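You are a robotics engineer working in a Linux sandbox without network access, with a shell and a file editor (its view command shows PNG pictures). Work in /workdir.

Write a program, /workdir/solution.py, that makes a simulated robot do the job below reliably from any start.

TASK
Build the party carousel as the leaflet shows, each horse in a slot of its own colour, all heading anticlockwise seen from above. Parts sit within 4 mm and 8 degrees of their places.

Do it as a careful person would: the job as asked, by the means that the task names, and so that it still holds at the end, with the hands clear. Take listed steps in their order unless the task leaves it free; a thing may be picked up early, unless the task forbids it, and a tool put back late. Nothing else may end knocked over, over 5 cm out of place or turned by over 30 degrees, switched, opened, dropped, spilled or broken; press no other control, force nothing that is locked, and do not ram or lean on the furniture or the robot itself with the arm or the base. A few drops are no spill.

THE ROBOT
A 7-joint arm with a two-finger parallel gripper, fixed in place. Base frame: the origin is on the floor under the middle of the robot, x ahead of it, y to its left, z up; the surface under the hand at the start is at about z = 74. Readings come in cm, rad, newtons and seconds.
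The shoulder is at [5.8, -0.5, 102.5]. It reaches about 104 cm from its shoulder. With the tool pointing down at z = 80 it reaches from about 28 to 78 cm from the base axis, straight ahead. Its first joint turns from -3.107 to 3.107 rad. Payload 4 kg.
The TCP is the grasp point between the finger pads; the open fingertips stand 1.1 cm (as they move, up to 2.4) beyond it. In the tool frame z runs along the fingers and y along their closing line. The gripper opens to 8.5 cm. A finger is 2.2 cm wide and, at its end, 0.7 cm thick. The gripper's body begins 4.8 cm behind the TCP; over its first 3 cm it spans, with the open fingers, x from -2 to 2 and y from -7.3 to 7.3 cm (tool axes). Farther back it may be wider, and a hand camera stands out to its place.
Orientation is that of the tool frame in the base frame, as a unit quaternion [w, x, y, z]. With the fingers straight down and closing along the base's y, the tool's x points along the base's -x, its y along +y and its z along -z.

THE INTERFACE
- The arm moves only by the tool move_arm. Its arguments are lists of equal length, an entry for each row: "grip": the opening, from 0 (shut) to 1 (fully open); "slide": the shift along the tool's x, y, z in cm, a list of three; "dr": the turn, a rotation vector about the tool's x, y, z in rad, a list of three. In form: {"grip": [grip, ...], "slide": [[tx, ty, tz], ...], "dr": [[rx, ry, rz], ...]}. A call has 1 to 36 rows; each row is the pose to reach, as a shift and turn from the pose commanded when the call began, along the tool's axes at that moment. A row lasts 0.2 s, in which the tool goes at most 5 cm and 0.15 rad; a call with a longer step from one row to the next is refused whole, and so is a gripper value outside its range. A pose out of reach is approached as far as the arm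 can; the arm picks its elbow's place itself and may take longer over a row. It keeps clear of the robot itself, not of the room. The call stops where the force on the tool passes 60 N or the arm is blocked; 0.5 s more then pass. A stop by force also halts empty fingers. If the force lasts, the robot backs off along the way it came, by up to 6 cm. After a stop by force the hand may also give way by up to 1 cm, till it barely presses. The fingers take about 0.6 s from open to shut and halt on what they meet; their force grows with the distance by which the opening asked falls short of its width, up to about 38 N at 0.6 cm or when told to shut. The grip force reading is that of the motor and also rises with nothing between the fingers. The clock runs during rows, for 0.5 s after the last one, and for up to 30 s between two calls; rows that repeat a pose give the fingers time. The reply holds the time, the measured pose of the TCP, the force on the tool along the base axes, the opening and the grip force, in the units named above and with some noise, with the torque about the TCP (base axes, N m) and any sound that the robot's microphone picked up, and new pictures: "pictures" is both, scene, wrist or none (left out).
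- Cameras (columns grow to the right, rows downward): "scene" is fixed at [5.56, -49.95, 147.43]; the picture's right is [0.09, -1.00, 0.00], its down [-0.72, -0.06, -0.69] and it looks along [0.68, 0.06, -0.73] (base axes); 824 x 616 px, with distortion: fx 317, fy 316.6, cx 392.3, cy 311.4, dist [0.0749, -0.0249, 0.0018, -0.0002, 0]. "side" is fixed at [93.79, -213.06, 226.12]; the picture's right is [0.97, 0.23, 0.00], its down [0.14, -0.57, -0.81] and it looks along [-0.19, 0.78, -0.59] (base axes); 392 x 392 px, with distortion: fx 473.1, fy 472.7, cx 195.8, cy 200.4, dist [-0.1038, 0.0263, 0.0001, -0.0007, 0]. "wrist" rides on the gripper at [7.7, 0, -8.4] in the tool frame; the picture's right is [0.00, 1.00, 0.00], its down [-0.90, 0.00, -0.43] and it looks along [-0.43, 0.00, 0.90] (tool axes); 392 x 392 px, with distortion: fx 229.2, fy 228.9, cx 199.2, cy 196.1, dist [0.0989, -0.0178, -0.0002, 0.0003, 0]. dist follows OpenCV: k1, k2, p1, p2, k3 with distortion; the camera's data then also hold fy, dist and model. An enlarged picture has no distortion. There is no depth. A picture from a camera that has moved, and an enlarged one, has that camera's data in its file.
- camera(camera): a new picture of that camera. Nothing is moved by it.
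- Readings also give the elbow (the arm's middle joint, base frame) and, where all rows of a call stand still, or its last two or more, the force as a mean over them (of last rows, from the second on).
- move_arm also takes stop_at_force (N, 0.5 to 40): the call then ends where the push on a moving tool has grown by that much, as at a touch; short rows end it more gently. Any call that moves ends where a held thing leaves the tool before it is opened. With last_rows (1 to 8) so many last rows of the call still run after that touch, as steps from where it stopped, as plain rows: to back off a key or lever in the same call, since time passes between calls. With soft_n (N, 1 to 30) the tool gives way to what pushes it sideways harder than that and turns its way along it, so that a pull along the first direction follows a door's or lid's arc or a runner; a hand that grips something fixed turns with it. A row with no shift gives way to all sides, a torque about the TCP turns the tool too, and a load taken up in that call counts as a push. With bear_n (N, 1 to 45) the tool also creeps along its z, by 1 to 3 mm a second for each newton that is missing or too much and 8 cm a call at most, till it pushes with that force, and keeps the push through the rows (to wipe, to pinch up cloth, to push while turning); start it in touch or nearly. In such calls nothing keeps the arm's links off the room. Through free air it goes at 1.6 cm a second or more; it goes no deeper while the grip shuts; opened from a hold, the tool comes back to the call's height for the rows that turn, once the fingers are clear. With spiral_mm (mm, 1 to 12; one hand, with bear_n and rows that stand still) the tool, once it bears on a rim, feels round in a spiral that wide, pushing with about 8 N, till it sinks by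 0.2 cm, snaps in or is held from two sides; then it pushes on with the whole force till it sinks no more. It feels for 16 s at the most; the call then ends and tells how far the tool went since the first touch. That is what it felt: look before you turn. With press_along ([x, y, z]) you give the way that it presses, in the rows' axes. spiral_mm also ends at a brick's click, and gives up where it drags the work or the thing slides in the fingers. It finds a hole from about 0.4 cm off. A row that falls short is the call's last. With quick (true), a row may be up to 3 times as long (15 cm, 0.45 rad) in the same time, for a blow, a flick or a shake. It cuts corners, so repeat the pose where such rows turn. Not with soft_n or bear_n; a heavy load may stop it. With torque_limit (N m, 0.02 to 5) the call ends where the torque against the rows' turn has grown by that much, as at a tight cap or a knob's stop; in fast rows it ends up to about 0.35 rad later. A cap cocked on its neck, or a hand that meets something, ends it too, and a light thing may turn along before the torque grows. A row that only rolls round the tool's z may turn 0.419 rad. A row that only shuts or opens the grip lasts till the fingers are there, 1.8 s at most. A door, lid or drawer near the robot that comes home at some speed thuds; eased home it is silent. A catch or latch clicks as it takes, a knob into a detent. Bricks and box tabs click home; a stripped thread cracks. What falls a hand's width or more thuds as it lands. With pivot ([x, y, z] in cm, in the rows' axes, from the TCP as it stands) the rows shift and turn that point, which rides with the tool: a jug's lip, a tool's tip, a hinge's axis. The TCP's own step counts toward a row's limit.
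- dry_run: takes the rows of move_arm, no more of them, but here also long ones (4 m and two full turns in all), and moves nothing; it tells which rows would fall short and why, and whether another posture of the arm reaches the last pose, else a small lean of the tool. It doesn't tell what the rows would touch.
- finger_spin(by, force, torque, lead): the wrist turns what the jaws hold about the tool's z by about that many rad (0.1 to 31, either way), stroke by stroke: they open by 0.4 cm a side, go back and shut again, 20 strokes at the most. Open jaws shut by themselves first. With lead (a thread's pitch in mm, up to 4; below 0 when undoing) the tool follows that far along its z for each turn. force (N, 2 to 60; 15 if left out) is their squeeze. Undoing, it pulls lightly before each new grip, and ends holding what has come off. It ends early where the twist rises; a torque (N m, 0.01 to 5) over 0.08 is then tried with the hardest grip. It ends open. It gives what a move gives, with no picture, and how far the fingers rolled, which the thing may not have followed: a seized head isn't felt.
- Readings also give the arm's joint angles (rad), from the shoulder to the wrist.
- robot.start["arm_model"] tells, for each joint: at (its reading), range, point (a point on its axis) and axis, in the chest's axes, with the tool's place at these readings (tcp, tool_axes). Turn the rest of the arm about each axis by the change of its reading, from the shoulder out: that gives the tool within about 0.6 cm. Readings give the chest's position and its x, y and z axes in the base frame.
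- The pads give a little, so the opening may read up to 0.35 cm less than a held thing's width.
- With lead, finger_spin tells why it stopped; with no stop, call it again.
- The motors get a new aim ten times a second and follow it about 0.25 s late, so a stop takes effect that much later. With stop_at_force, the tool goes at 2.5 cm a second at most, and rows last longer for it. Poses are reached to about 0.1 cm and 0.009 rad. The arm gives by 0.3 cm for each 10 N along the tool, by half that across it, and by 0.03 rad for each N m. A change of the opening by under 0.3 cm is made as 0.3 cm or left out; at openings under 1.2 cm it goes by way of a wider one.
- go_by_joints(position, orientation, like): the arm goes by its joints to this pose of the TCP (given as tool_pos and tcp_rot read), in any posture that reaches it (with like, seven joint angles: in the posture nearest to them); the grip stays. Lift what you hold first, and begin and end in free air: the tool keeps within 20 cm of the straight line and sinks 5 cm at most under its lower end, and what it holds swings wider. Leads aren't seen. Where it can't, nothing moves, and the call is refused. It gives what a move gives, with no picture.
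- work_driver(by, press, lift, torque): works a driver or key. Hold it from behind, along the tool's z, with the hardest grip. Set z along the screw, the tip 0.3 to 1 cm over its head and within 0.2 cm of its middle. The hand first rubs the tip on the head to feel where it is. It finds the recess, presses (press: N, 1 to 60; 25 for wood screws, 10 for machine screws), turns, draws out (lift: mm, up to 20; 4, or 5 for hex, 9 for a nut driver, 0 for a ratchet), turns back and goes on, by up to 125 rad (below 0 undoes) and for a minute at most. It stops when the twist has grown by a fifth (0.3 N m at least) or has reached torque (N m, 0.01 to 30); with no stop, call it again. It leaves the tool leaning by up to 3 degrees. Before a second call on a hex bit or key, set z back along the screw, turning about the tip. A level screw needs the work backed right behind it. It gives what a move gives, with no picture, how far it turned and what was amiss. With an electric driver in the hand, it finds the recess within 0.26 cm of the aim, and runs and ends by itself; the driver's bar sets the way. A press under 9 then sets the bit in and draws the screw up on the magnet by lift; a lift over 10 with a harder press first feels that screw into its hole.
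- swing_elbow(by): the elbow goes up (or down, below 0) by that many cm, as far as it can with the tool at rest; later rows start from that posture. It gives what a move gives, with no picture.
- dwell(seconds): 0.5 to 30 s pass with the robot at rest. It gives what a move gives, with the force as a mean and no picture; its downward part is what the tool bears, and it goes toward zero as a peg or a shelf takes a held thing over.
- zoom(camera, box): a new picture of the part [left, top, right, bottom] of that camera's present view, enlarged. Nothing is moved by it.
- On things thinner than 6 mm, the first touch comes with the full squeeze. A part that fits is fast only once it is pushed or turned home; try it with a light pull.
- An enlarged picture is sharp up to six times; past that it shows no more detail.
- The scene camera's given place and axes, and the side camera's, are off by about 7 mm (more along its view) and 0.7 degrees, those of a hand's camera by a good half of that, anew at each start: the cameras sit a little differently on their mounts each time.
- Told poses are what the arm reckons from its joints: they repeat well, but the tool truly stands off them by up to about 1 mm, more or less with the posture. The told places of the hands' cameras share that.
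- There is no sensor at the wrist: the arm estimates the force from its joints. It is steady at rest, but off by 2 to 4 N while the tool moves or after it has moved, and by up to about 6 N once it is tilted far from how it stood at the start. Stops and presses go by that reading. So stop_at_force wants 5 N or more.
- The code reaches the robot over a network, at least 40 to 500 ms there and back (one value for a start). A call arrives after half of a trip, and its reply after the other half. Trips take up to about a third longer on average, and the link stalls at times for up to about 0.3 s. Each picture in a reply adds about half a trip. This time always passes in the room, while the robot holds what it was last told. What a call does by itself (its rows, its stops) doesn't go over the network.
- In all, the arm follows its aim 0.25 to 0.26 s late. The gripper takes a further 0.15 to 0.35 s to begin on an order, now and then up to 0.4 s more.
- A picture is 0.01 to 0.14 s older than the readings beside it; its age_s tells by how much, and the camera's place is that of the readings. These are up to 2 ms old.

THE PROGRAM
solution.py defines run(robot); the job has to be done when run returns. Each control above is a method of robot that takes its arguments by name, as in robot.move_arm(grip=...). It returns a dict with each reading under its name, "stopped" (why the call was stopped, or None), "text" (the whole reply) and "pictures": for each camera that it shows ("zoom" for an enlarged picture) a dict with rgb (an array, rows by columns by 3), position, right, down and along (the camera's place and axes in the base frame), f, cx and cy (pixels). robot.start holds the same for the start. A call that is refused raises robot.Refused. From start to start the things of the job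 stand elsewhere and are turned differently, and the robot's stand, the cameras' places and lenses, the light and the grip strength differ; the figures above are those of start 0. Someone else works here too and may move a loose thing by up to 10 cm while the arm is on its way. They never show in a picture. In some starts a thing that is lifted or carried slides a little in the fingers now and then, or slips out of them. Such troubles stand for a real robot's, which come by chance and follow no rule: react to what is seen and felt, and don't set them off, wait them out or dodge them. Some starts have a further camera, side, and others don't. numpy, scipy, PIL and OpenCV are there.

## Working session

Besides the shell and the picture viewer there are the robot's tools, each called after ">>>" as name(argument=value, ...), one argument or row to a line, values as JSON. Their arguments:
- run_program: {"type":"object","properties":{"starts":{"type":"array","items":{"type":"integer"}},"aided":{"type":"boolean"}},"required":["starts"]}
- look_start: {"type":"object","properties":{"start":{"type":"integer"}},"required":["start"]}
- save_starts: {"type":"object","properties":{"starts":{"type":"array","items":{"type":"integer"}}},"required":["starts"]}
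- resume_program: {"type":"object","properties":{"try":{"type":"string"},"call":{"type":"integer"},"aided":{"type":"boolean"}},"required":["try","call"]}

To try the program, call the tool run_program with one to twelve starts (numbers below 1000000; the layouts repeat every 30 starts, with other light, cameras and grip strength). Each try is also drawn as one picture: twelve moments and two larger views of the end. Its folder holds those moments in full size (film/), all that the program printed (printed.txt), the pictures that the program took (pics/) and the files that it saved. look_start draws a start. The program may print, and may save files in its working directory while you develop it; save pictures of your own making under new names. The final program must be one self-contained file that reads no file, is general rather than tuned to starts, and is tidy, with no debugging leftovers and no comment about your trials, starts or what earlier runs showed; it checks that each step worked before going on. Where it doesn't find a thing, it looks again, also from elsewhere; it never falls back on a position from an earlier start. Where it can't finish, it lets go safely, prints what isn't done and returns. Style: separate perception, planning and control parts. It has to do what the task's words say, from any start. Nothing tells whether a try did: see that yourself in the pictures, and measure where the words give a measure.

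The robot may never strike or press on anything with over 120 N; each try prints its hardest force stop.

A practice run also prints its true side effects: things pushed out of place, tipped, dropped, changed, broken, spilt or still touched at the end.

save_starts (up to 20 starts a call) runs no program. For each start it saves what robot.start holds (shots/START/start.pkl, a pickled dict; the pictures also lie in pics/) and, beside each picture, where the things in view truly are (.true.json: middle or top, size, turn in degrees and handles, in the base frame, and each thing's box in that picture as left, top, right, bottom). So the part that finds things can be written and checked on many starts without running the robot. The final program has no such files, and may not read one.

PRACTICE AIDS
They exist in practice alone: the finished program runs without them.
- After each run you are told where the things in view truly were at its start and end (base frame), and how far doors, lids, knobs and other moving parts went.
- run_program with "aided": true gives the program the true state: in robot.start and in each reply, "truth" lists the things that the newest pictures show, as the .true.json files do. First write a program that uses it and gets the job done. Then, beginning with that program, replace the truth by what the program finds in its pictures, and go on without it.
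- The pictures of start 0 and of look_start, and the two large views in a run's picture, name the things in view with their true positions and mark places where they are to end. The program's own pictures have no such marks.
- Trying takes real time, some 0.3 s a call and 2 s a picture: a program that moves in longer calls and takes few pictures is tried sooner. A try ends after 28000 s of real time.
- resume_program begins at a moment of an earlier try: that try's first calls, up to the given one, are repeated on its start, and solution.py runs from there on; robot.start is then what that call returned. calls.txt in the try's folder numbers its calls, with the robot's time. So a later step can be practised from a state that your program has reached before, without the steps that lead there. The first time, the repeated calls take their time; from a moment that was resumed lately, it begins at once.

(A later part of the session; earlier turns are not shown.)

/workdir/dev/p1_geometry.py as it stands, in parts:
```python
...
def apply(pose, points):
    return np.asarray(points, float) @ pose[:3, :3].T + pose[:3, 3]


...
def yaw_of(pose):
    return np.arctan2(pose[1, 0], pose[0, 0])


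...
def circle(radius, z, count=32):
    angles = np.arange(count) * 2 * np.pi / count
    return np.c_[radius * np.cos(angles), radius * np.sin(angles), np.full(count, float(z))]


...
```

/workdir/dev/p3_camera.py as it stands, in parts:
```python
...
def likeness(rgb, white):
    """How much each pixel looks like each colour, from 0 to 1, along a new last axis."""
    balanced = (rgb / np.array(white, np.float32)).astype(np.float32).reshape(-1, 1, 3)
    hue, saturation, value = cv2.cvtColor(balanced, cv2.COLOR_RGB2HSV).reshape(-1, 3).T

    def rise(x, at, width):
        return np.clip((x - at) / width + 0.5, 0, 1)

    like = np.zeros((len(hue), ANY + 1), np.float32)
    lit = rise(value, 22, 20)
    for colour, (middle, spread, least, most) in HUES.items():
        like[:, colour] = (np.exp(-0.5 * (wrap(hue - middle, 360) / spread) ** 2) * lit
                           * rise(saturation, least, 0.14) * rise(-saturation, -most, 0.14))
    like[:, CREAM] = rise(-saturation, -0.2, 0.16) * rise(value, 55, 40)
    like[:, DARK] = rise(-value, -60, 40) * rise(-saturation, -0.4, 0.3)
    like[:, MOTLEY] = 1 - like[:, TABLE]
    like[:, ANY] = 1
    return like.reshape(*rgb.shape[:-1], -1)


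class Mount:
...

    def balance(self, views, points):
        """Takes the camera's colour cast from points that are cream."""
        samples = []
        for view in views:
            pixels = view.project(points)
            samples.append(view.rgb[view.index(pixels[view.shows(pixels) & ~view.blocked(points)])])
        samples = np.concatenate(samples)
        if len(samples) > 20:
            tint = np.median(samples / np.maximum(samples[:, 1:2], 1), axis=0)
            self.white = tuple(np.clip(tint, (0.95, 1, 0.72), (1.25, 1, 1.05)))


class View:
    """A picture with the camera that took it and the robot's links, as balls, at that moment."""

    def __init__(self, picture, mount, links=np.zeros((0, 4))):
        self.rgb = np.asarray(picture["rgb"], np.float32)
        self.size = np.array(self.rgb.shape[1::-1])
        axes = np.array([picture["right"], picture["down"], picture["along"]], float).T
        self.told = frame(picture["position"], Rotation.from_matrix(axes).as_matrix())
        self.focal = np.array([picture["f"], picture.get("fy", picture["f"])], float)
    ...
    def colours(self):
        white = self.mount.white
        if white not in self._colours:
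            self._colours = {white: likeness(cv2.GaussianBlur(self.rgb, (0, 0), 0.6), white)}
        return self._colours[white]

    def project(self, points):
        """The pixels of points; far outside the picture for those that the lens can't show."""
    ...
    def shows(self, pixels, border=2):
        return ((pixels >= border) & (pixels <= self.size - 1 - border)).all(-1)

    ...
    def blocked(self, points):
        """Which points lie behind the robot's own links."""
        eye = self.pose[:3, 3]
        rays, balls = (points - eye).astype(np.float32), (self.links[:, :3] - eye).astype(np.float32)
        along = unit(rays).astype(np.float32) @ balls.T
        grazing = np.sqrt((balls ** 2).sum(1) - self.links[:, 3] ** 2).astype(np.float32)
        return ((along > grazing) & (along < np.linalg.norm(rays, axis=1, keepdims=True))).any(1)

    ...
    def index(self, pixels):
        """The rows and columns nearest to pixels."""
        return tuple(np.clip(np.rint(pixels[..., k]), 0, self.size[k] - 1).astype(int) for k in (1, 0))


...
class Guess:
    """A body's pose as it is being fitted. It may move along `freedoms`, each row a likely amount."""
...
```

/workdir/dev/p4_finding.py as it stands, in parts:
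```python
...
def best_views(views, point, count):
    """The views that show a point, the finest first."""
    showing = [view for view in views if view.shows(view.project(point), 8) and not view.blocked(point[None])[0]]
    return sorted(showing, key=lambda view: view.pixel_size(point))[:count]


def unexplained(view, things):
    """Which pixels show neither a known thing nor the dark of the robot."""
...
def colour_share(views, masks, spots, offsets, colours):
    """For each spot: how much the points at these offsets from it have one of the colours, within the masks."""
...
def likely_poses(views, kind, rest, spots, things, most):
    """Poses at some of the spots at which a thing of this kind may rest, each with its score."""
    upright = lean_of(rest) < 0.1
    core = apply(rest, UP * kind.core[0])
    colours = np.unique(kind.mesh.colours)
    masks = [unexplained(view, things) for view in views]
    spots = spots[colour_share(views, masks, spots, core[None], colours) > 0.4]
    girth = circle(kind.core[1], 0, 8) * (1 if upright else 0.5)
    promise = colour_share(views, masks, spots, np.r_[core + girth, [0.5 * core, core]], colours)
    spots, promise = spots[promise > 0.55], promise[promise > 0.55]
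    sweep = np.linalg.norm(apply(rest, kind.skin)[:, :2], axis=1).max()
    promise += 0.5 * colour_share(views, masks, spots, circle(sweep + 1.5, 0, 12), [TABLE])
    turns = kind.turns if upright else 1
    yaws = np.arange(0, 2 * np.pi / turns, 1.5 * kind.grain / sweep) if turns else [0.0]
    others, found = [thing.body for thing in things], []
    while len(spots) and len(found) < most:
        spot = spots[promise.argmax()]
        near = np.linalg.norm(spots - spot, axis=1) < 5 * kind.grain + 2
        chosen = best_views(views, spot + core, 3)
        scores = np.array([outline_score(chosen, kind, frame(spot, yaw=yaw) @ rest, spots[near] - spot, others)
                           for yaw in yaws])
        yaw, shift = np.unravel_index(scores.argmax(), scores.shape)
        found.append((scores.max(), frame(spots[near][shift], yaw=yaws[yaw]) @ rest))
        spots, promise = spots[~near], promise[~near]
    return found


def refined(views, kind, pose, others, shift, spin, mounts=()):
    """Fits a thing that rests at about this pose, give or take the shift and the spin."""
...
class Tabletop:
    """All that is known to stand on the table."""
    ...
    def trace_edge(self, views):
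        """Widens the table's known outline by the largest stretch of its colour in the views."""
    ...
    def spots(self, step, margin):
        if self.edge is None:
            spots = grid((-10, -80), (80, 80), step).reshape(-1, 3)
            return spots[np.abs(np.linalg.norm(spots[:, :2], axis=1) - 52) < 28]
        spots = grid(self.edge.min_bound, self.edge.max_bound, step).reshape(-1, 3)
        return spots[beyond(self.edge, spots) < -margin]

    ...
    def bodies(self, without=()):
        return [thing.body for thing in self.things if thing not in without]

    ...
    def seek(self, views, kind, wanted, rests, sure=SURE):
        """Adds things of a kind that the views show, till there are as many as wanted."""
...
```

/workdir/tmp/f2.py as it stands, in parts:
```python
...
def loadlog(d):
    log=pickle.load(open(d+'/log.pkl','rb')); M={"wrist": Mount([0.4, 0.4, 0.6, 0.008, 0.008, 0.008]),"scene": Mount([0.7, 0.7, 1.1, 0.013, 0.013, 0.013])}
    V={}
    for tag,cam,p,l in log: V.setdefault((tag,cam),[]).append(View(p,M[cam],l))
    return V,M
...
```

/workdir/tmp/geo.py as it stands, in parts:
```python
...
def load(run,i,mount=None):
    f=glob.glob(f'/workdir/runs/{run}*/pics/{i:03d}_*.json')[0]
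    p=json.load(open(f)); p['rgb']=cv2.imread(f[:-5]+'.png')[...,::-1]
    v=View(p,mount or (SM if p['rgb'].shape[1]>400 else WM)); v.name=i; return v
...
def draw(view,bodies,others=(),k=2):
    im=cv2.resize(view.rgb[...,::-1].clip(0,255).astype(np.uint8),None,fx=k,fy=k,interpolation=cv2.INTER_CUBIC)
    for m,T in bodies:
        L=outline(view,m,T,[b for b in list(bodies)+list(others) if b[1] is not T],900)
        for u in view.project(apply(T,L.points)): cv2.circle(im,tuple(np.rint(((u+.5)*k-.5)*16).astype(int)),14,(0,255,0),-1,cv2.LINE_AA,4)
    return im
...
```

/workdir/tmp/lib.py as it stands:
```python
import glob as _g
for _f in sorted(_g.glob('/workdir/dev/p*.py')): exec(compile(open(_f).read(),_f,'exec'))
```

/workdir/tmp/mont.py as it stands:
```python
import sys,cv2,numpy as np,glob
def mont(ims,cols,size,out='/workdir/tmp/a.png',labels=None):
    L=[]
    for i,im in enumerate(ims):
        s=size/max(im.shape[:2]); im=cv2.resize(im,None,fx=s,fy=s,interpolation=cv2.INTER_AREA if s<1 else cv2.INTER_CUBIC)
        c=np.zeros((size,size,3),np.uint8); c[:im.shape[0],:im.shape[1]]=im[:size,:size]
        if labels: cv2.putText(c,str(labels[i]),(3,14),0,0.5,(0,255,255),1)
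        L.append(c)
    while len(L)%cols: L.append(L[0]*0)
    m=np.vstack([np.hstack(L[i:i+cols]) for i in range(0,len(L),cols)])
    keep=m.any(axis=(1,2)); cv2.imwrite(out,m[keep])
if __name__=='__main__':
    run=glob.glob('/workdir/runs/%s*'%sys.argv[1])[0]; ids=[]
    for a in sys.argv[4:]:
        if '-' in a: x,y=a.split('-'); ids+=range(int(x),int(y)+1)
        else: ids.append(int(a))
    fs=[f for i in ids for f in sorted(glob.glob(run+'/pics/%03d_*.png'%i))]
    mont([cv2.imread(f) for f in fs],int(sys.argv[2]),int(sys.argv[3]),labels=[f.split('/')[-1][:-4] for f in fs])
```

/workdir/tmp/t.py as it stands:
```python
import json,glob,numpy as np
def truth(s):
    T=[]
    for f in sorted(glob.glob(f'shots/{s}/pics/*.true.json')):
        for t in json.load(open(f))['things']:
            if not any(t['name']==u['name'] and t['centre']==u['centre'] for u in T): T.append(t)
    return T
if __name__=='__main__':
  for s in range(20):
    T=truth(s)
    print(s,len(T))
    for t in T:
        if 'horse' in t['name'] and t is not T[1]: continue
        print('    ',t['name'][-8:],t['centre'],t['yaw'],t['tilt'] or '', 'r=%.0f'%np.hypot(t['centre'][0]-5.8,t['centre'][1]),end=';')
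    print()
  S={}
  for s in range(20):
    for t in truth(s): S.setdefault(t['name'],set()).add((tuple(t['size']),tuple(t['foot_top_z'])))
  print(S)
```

View /workdir/tmp/a.png

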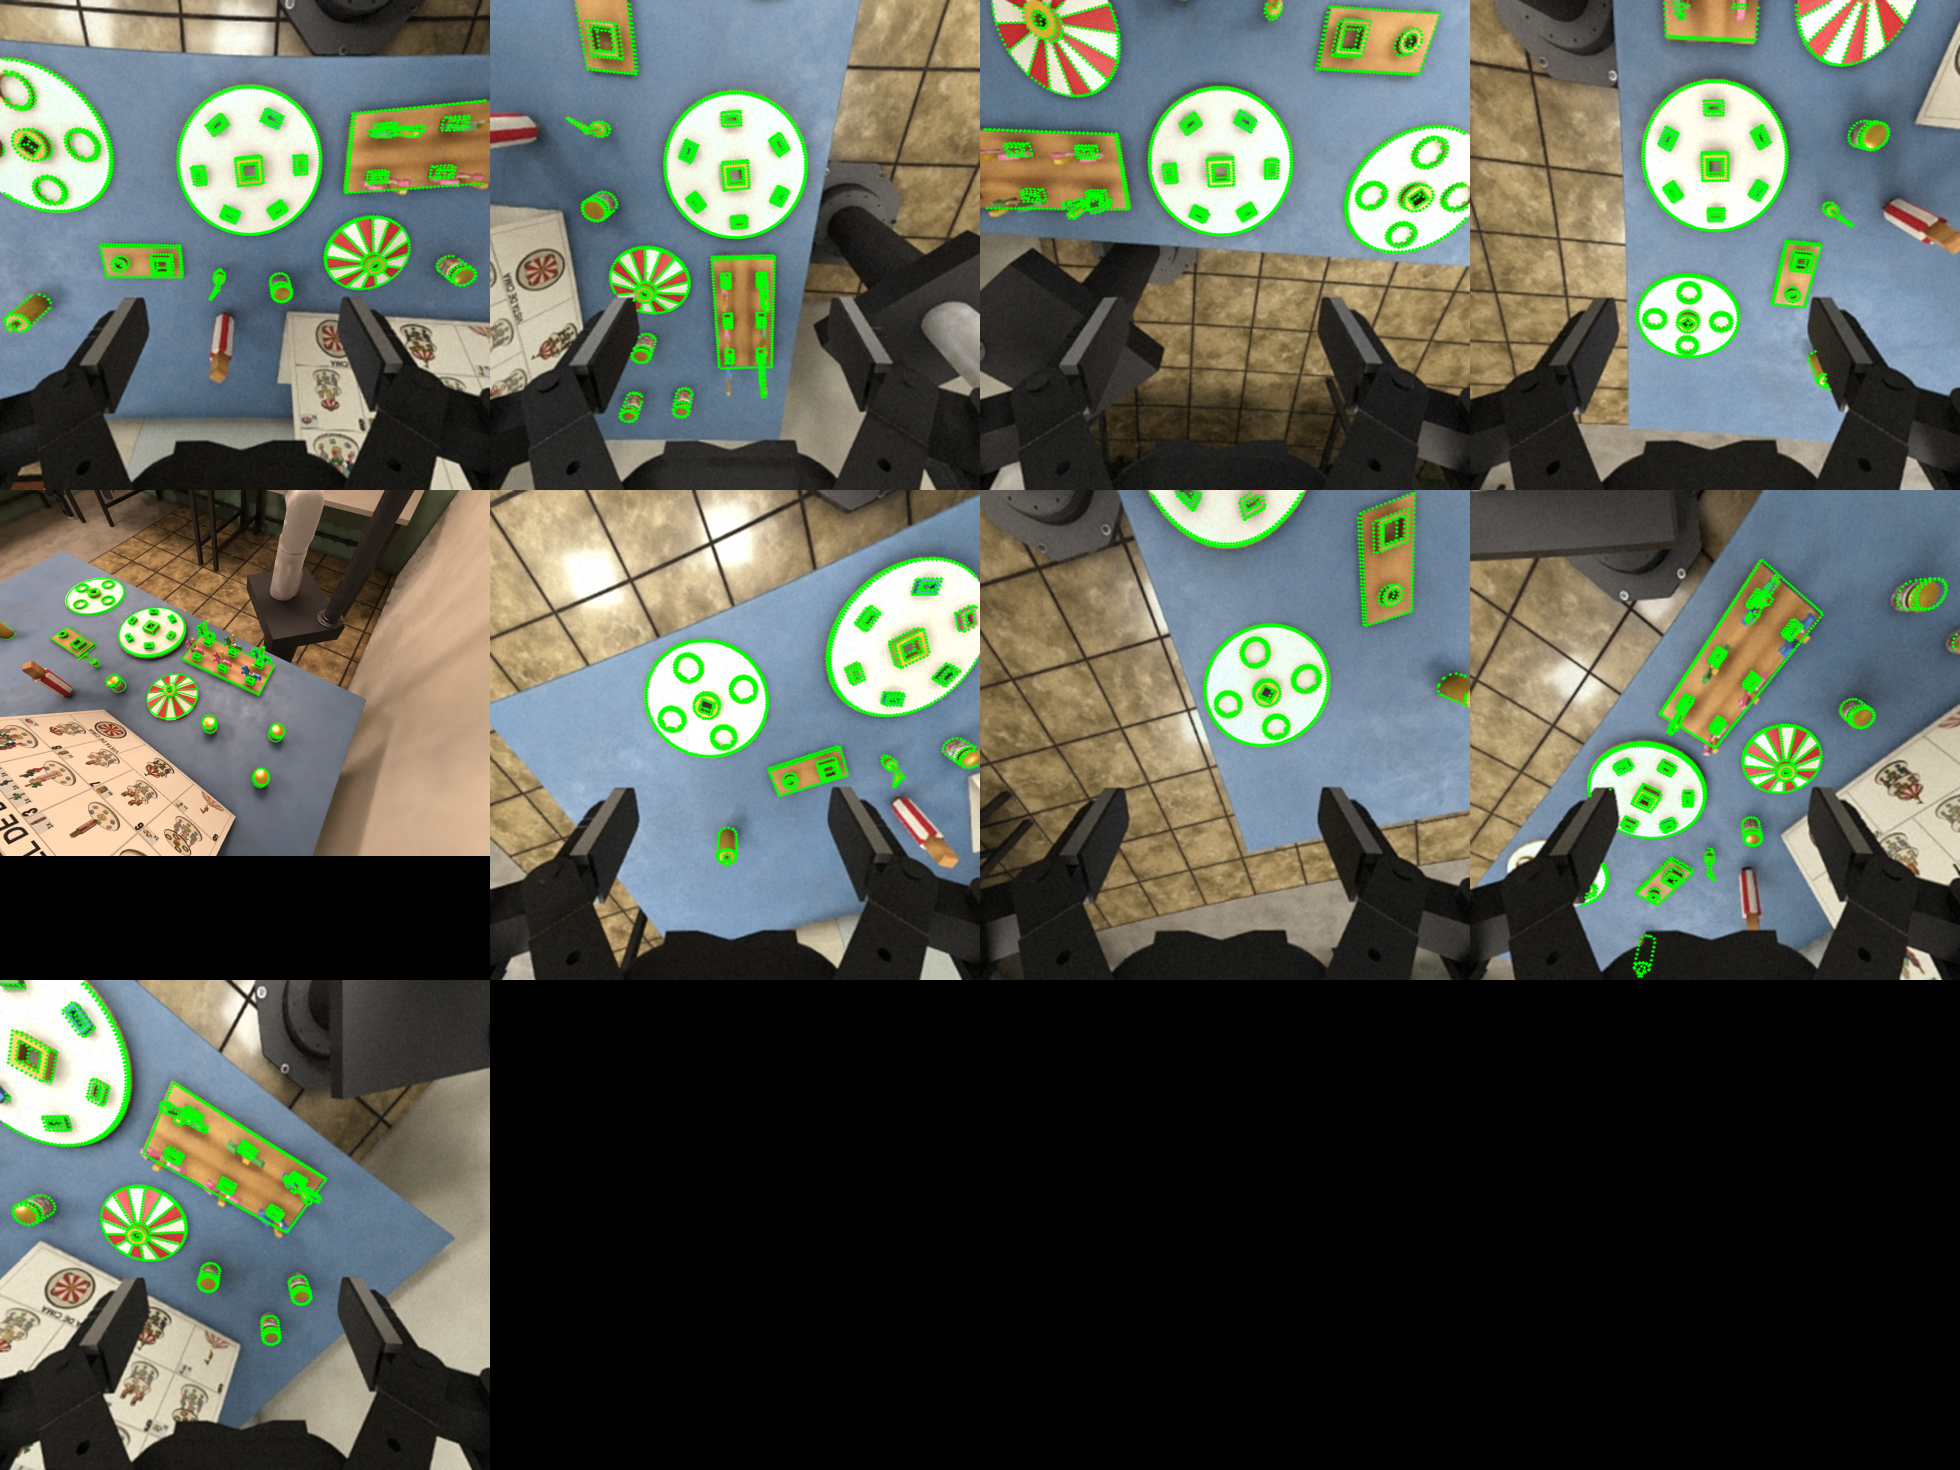

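```bash
cd /workdir; python3 - <<'E'
p='dev/p3_camera.py'; s=open(p).read()
a=s.index("    def balance("); b=s.index("class View:")
s=s[:a]+'''    def balance(self, views, base_pose):
        """Takes the camera's colour cast from the base's top and from the table round it."""
        tints = []
        for ring, own in ((circle(4.5, 1.8), (1, 1, 1)), (circle(13, 0), (0.8, 1, 1.29))):
            points, samples = apply(base_pose, ring), []
            for view in views:
                pixels = view.project(points)
                samples += list(view.rgb[view.index(pixels[view.shows(pixels) & ~view.blocked(points)])])
            if len(samples) > 12:
                tints.append(np.median([rgb / max(rgb[1], 1) for rgb in samples], axis=0) / own)
        if tints:
            self.white = tuple(np.clip(np.mean(tints, axis=0), (0.95, 1, 0.75), (1.22, 1, 1.02)))


'''+s[b:]
s=s.replace("""    like[:, CREAM] = rise(-saturation, -0.2, 0.16) * rise(value, 55, 40)
""","""    glaring = rise(rgb.reshape(-1, 3).min(1), 205, 30)
    like[:, TABLE] *= 1 - glaring
    like[:, CREAM] = np.maximum(rise(-saturation, -0.2, 0.16) * rise(value, 55, 40), glaring)
""")
open(p,'w').write(s)
E
cat > tmp/f5.py <<'E'
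from f2 import *
lib.TRACE=lambda *a:0
V,M=loadlog('runs/010_start14'); W=Tabletop()
W.seek(V['start','scene'],BASE,1,BASE.rests,.2); b=W.things[0]; hi=V['high','wrist']
g=refined(hi[:1],BASE,b.pose,[],2,.1); M['wrist'].balance(hi,g.pose); print(M['wrist'].white)
g=refined(hi,BASE,g.pose,[],.8,.05,[M['wrist']]);g=refined(hi+V['low','wrist'],BASE,g.pose,[],.3,.05,[M['wrist']]); b.pose=g.pose
W.trace_edge(hi); print(W.edge.points[W.edge.vertices])
P=np.array([[77.5,28.1,74]]); masks=[unexplained(v,W.things) for v in hi]
print(colour_share(hi,masks,P,np.array([[0,0,6.]]),[CREAM,RED,WOOD]))
for v in hi:
    u=v.project(P+circle(1.2,6,8))
    if v.shows(u).all(): print(v.rgb[v.index(u)],v.colours[v.index(u)][:,[CREAM,RED,WOOD,DARK,TABLE]])
print([(round(s,2),p[:3,3]) for s,p in likely_poses(hi,COLUMN,np.eye(4),W.spots(.45,1.5),W.things,7)])
E
cd tmp; python3 f5.py
```

```text
(np.float64(1.0317164212465286), np.float64(1.0), np.float64(0.9147064736647199))
[[  0.  46.]
 [ 88. -42.]
 [ 91. -42.]
 [123. -10.]
 [123.  20.]
 [115.  31.]
 [ 97.  50.]
 [ 89.  57.]
 [ 30.  76.]
 [ 27.  76.]
 [  1.  51.]
 [  0.  49.]]
[0.899]
[[196. 172. 158.]
 [134.  28.  32.]
 [166. 137. 126.]
 [144. 140. 128.]
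 [143. 102.  90.]
 [130.  28.  31.]
 [190. 178. 164.]
 [186. 181. 162.]] [[1.    0.    0.    0.    0.   ]
 [0.    0.976 0.    0.    0.   ]
 [0.695 0.    0.    0.    0.   ]
 [1.    0.    0.    0.    0.   ]
 [0.    0.    0.001 0.    0.   ]
 [0.    0.964 0.    0.    0.   ]
 [1.    0.    0.    0.    0.   ]
 [1.    0.    0.    0.    0.   ]]
[[157.  33.  38.]
 [195. 162. 143.]
 [186. 169. 148.]
 [179. 162. 147.]
 [179. 162. 147.]
 [158.  37.  41.]
 [178. 115. 103.]
 [165.  86.  82.]] [[0.    0.981 0.    0.    0.   ]
 [0.531 0.    0.003 0.    0.   ]
 [1.    0.    0.    0.    0.   ]
 [1.    0.    0.    0.    0.   ]
 [1.    0.    0.    0.    0.   ]
 [0.    0.977 0.    0.    0.   ]
 [0.    0.    0.    0.    0.   ]
 [0.    0.058 0.    0.    0.   ]]
[(np.float64(0.11), array([ 87.75, -37.05,  74.  ])), (np.float64(0.13), array([117.  , -13.65,  74.  ])), (np.float64(0.16), array([117.45, -13.2 ,  74.  ])), (np.float64(0.09), array([105.3,  39. ,  74. ])), (np.float64(0.13), array([112.05,  30.45,  74.  ])), (np.float64(0.06), array([93.6, 50.7, 74. ])), (np.float64(0.04), array([91.35, 52.95, 74.  ]))]
```

```bash
cd /workdir; python3 - <<'E'
p='dev/p4_finding.py'; s=open(p).read()
a=s.index("    girth = circle(kind.core[1]"); b=s.index("    turns = kind.turns if upright")
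s=s[:a]+'''    probes = np.r_[core + circle(kind.core[1], 0, 8) * (1 if upright else 0.5), [0.5 * core, core]]
    spots = spots[colour_share(views, masks, spots, probes, colours) > 0.55]
    sweep = np.linalg.norm(apply(rest, kind.skin)[:, :2], axis=1).max()
    promise = (sum(np.sqrt(colour_share(views, masks, spots, probes, [colour])) for colour in colours)
               + colour_share(views, masks, spots, circle(sweep + 1.5, 0, 12), [TABLE]))
'''+s[b:]
open(p,'w').write(s)
E
cat > tmp/f5.py <<'E'
from f2 import *
lib.TRACE=lambda *a:0
ims=[]
for s in (8,14,16,17,27):
    V,M=loadlog(f'runs/010_start{s}'); W=Tabletop()
    W.seek(V['start','scene'],BASE,1,BASE.rests,.2); b=W.things[0]; hi=V['high','wrist']; sc=V['high','scene']
    g=refined(hi[:1],BASE,b.pose,[],2,.1); M['wrist'].balance(hi,g.pose); M['scene'].balance(sc,g.pose)
    g=refined(hi,BASE,g.pose,[],.8,.05,[M['wrist']]);g=refined(hi+V['low','wrist'],BASE,g.pose,[],.3,.05,[M['wrist']]); b.pose=g.pose
    W.trace_edge(hi+sc)
    for k in (DECK,RACK,CANOPY,HOLDER): W.seek(hi,k,1,k.rests)
    gs=[Guess(t.kind.mesh,t.pose,[]) for t in W.things]; fit(sc,gs,[],(3,2,1,.5,.3),[M['scene']]); print(s,[round(g.agreement,2) for g in gs],M['scene'].twist,np.array(M['scene'].white))
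    t0=time.time(); L=likely_poses(hi+sc,LEAFLET,np.eye(4),W.spots(2,1.5),W.things,7)
    G=[refined(best_views(hi+sc,apply(p,LEAFLET.mesh.centre),5),LEAFLET,p,W.bodies(),2,.2) for _,p in L]
    print([(round(float(s),2),round(float(g.agreement),2),g.count,p[:2,3].round().tolist(),round(np.degrees(yaw_of(p)))) for (s,p),g in zip(L,G)],time.time()-t0)
    g=max(G,key=lambda g:g.agreement)
    ims+=[draw(v,[(g.mesh,g.pose)],k=1) for v in sc+hi[:2]+hi[3:]]
mont(ims,4,400)
E
cd tmp; python3 f5.py
```

```text
8 [np.float64(0.76), np.float64(0.72), np.float64(0.48), np.float64(0.8), np.float64(0.78)] [ 0.51  -0.218  0.146 -0.     0.003  0.001] [1.067 1.    0.916]
[(0.3, 0.06, 257, [83.0, 16.0], -119), (0.44, 0.06, 191, [53.0, -44.0], -176), (0.27, 0.07, 117, [63.0, -56.0], 28), (0.2, 0.02, 155, [73.0, -44.0], -154), (0.32, 0.04, 220, [41.0, 26.0], -161), (0.29, 0.22, 193, [103.0, -20.0], -133), (0.44, 0.59, 328, [87.0, 26.0], -5)] 1.345815896987915
14 [np.float64(0.66), np.float64(0.85), np.float64(0.84), np.float64(0.88), np.float64(0.93)] [ 0.049 -0.159 -0.265 -0.004  0.007  0.001] [1.15  1.    0.841]
[(0.75, 0.89, 64, [59.0, 57.0], 43), (0.0, 0.0, 0, [117.0, 3.0], 0), (0.0, 0.09, 80, [83.0, 11.0], 0), (0.37, 0.02, 284, [91.0, -15.0], 78), (0.6, 0.04, 136, [79.0, 51.0], -105), (0.34, 0.06, 88, [81.0, 39.0], 85), (0.34, 0.08, 63, [95.0, 33.0], 0)] 0.6566920280456543
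16 [np.float64(0.67), np.float64(0.59), np.float64(0.52), np.float64(0.92), np.float64(0.91)] [ 0.081  0.16  -0.961  0.012 -0.008 -0.01 ] [1.133 1.    0.903]
[(0.33, 0.09, 385, [98.0, -11.0], 128), (0.75, 0.79, 227, [62.0, 57.0], 35), (0.22, 0.04, 281, [90.0, -15.0], 114), (0.32, 0.06, 267, [24.0, 29.0], -55), (0.28, 0.18, 193, [118.0, 5.0], 135), (0.19, 0.05, 161, [108.0, 13.0], -76), (0.12, 0.03, 328, [84.0, 17.0], 85)] 1.3191425800323486
17 [np.float64(0.78), np.float64(0.92), np.float64(0.45), np.float64(0.68), np.float64(0.81)] [ 0.294 -0.391  0.135 -0.    -0.001  0.005] [1.09  1.    0.842]
[(0.13, 0.03, 86, [50.0, -77.0], -48), (0.34, 0.05, 268, [78.0, -7.0], 85), (0.27, 0.12, 281, [78.0, -45.0], -90), (0.36, 0.03, 366, [38.0, -1.0], 128), (0.23, 0.03, 188, [94.0, -43.0], -83), (0.34, 0.09, 162, [60.0, 9.0], -41), (0.53, 0.57, 247, [84.0, 5.0], 0)] 1.431915044784546
27 [np.float64(0.65), np.float64(0.85), np.float64(0.66), np.float64(0.91), np.float64(0.96)] [-0.449 -0.977  0.91   0.007  0.002  0.002] [1.131 1.    0.876]
[(0.0, 0.08, 86, [79.0, 27.0], 0), (0.66, 0.82, 130, [65.0, 61.0], 43), (0.0, 0.0, 0, [99.0, 29.0], 0), (0.58, 0.83, 162, [69.0, 61.0], -126), (0.22, 0.04, 132, [101.0, 3.0], 50), (0.28, 0.05, 97, [97.0, 1.0], -119), (0.34, 0.08, 365, [67.0, 37.0], 149)] 0.8661367893218994
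```

View /workdir/tmp/a.png

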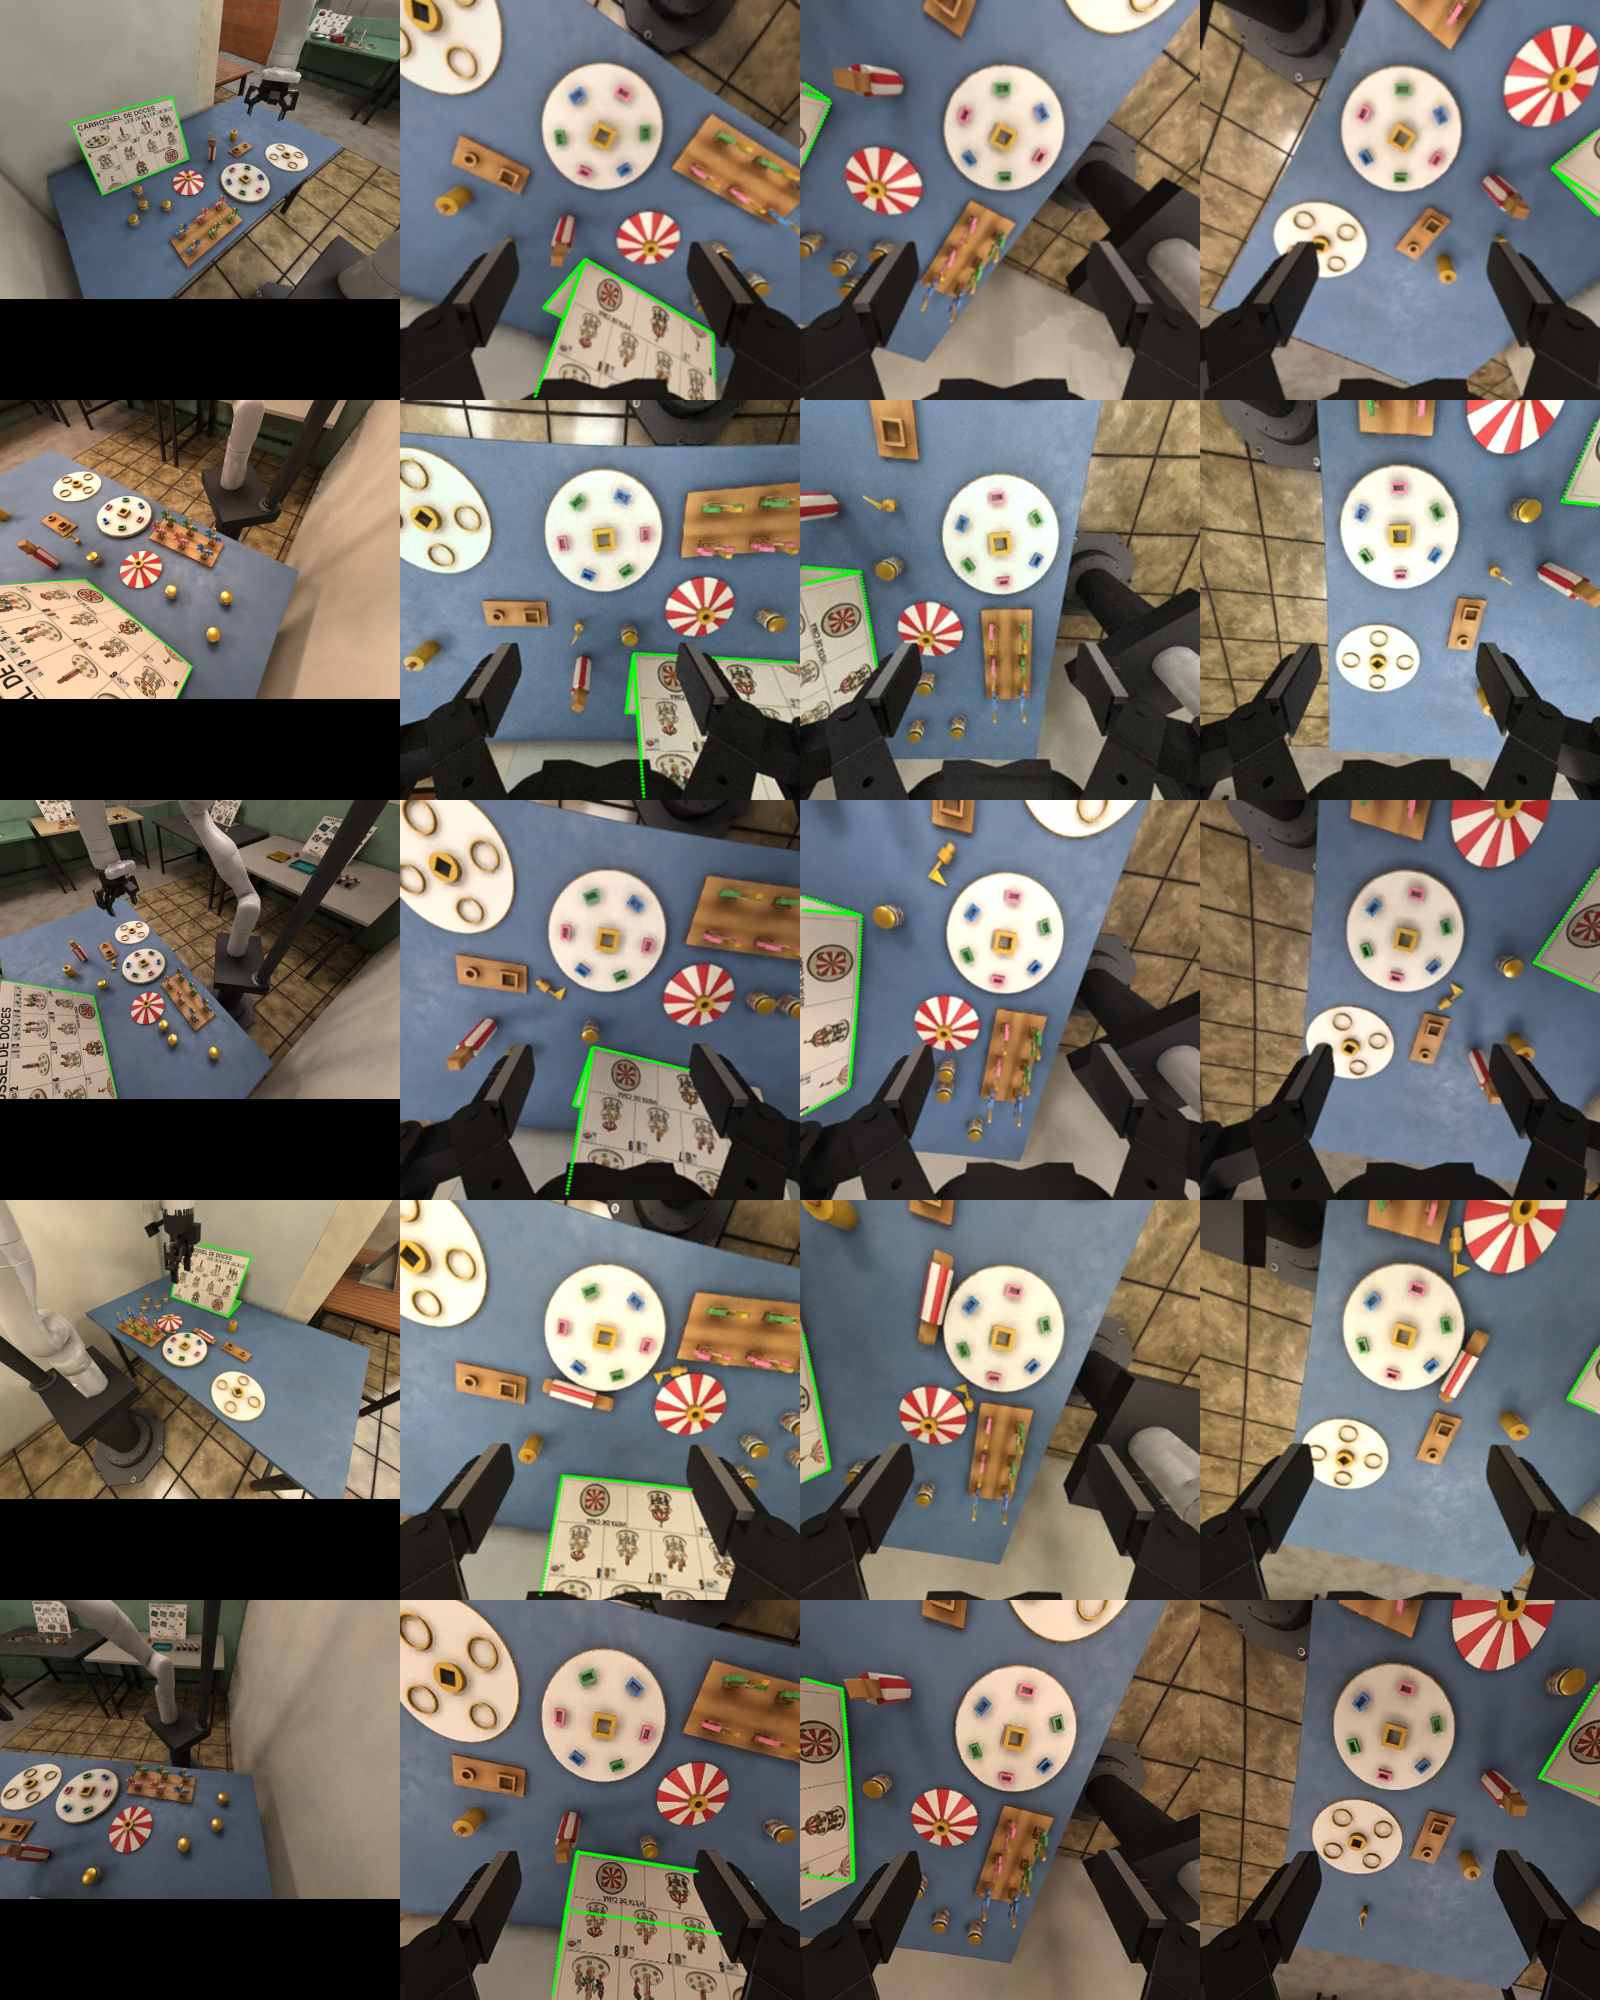

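```bash
cd /workdir; python3 - <<'E'
import sys; sys.path.insert(0,'tmp')
from geo import *
ims=[];lab=[]
for s in range(30):
    st=pickle.load(open(f'shots/{s}/start.pkl','rb'))
    if 'side' in st['pictures']:
        ims.append(np.ascontiguousarray(st['pictures']['side']['rgb'][...,::-1])); lab.append('%d %s'%(s,np.round(st['pictures']['scene']['position'])))
print(lab)
mont(ims[:12],4,480,labels=lab)
E
```

```text
['0 [  6. -50. 147.]', '2 [ 22. -64. 132.]', '3 [  6. -50. 129.]', '4 [ 22.  65. 131.]', '5 [ 40.  65. 131.]', '6 [  5. -65. 129.]', '7 [  5.  65. 147.]', '8 [ 22.  50. 145.]', '9 [  5. -50. 145.]', '10 [ 40.  65. 145.]', '11 [ 40.  50. 147.]', '15 [ 22.  65. 129.]', '18 [ 40.  65. 145.]', '19 [ 22. -50. 129.]', '20 [ 22.  65. 131.]', '21 [ 40.  65. 147.]', '22 [ 40.  50. 147.]', '25 [ 40.  65. 145.]', '27 [ 40.  65. 131.]', '28 [  5. -65. 148.]', '29 [  5. -65. 129.]']
```

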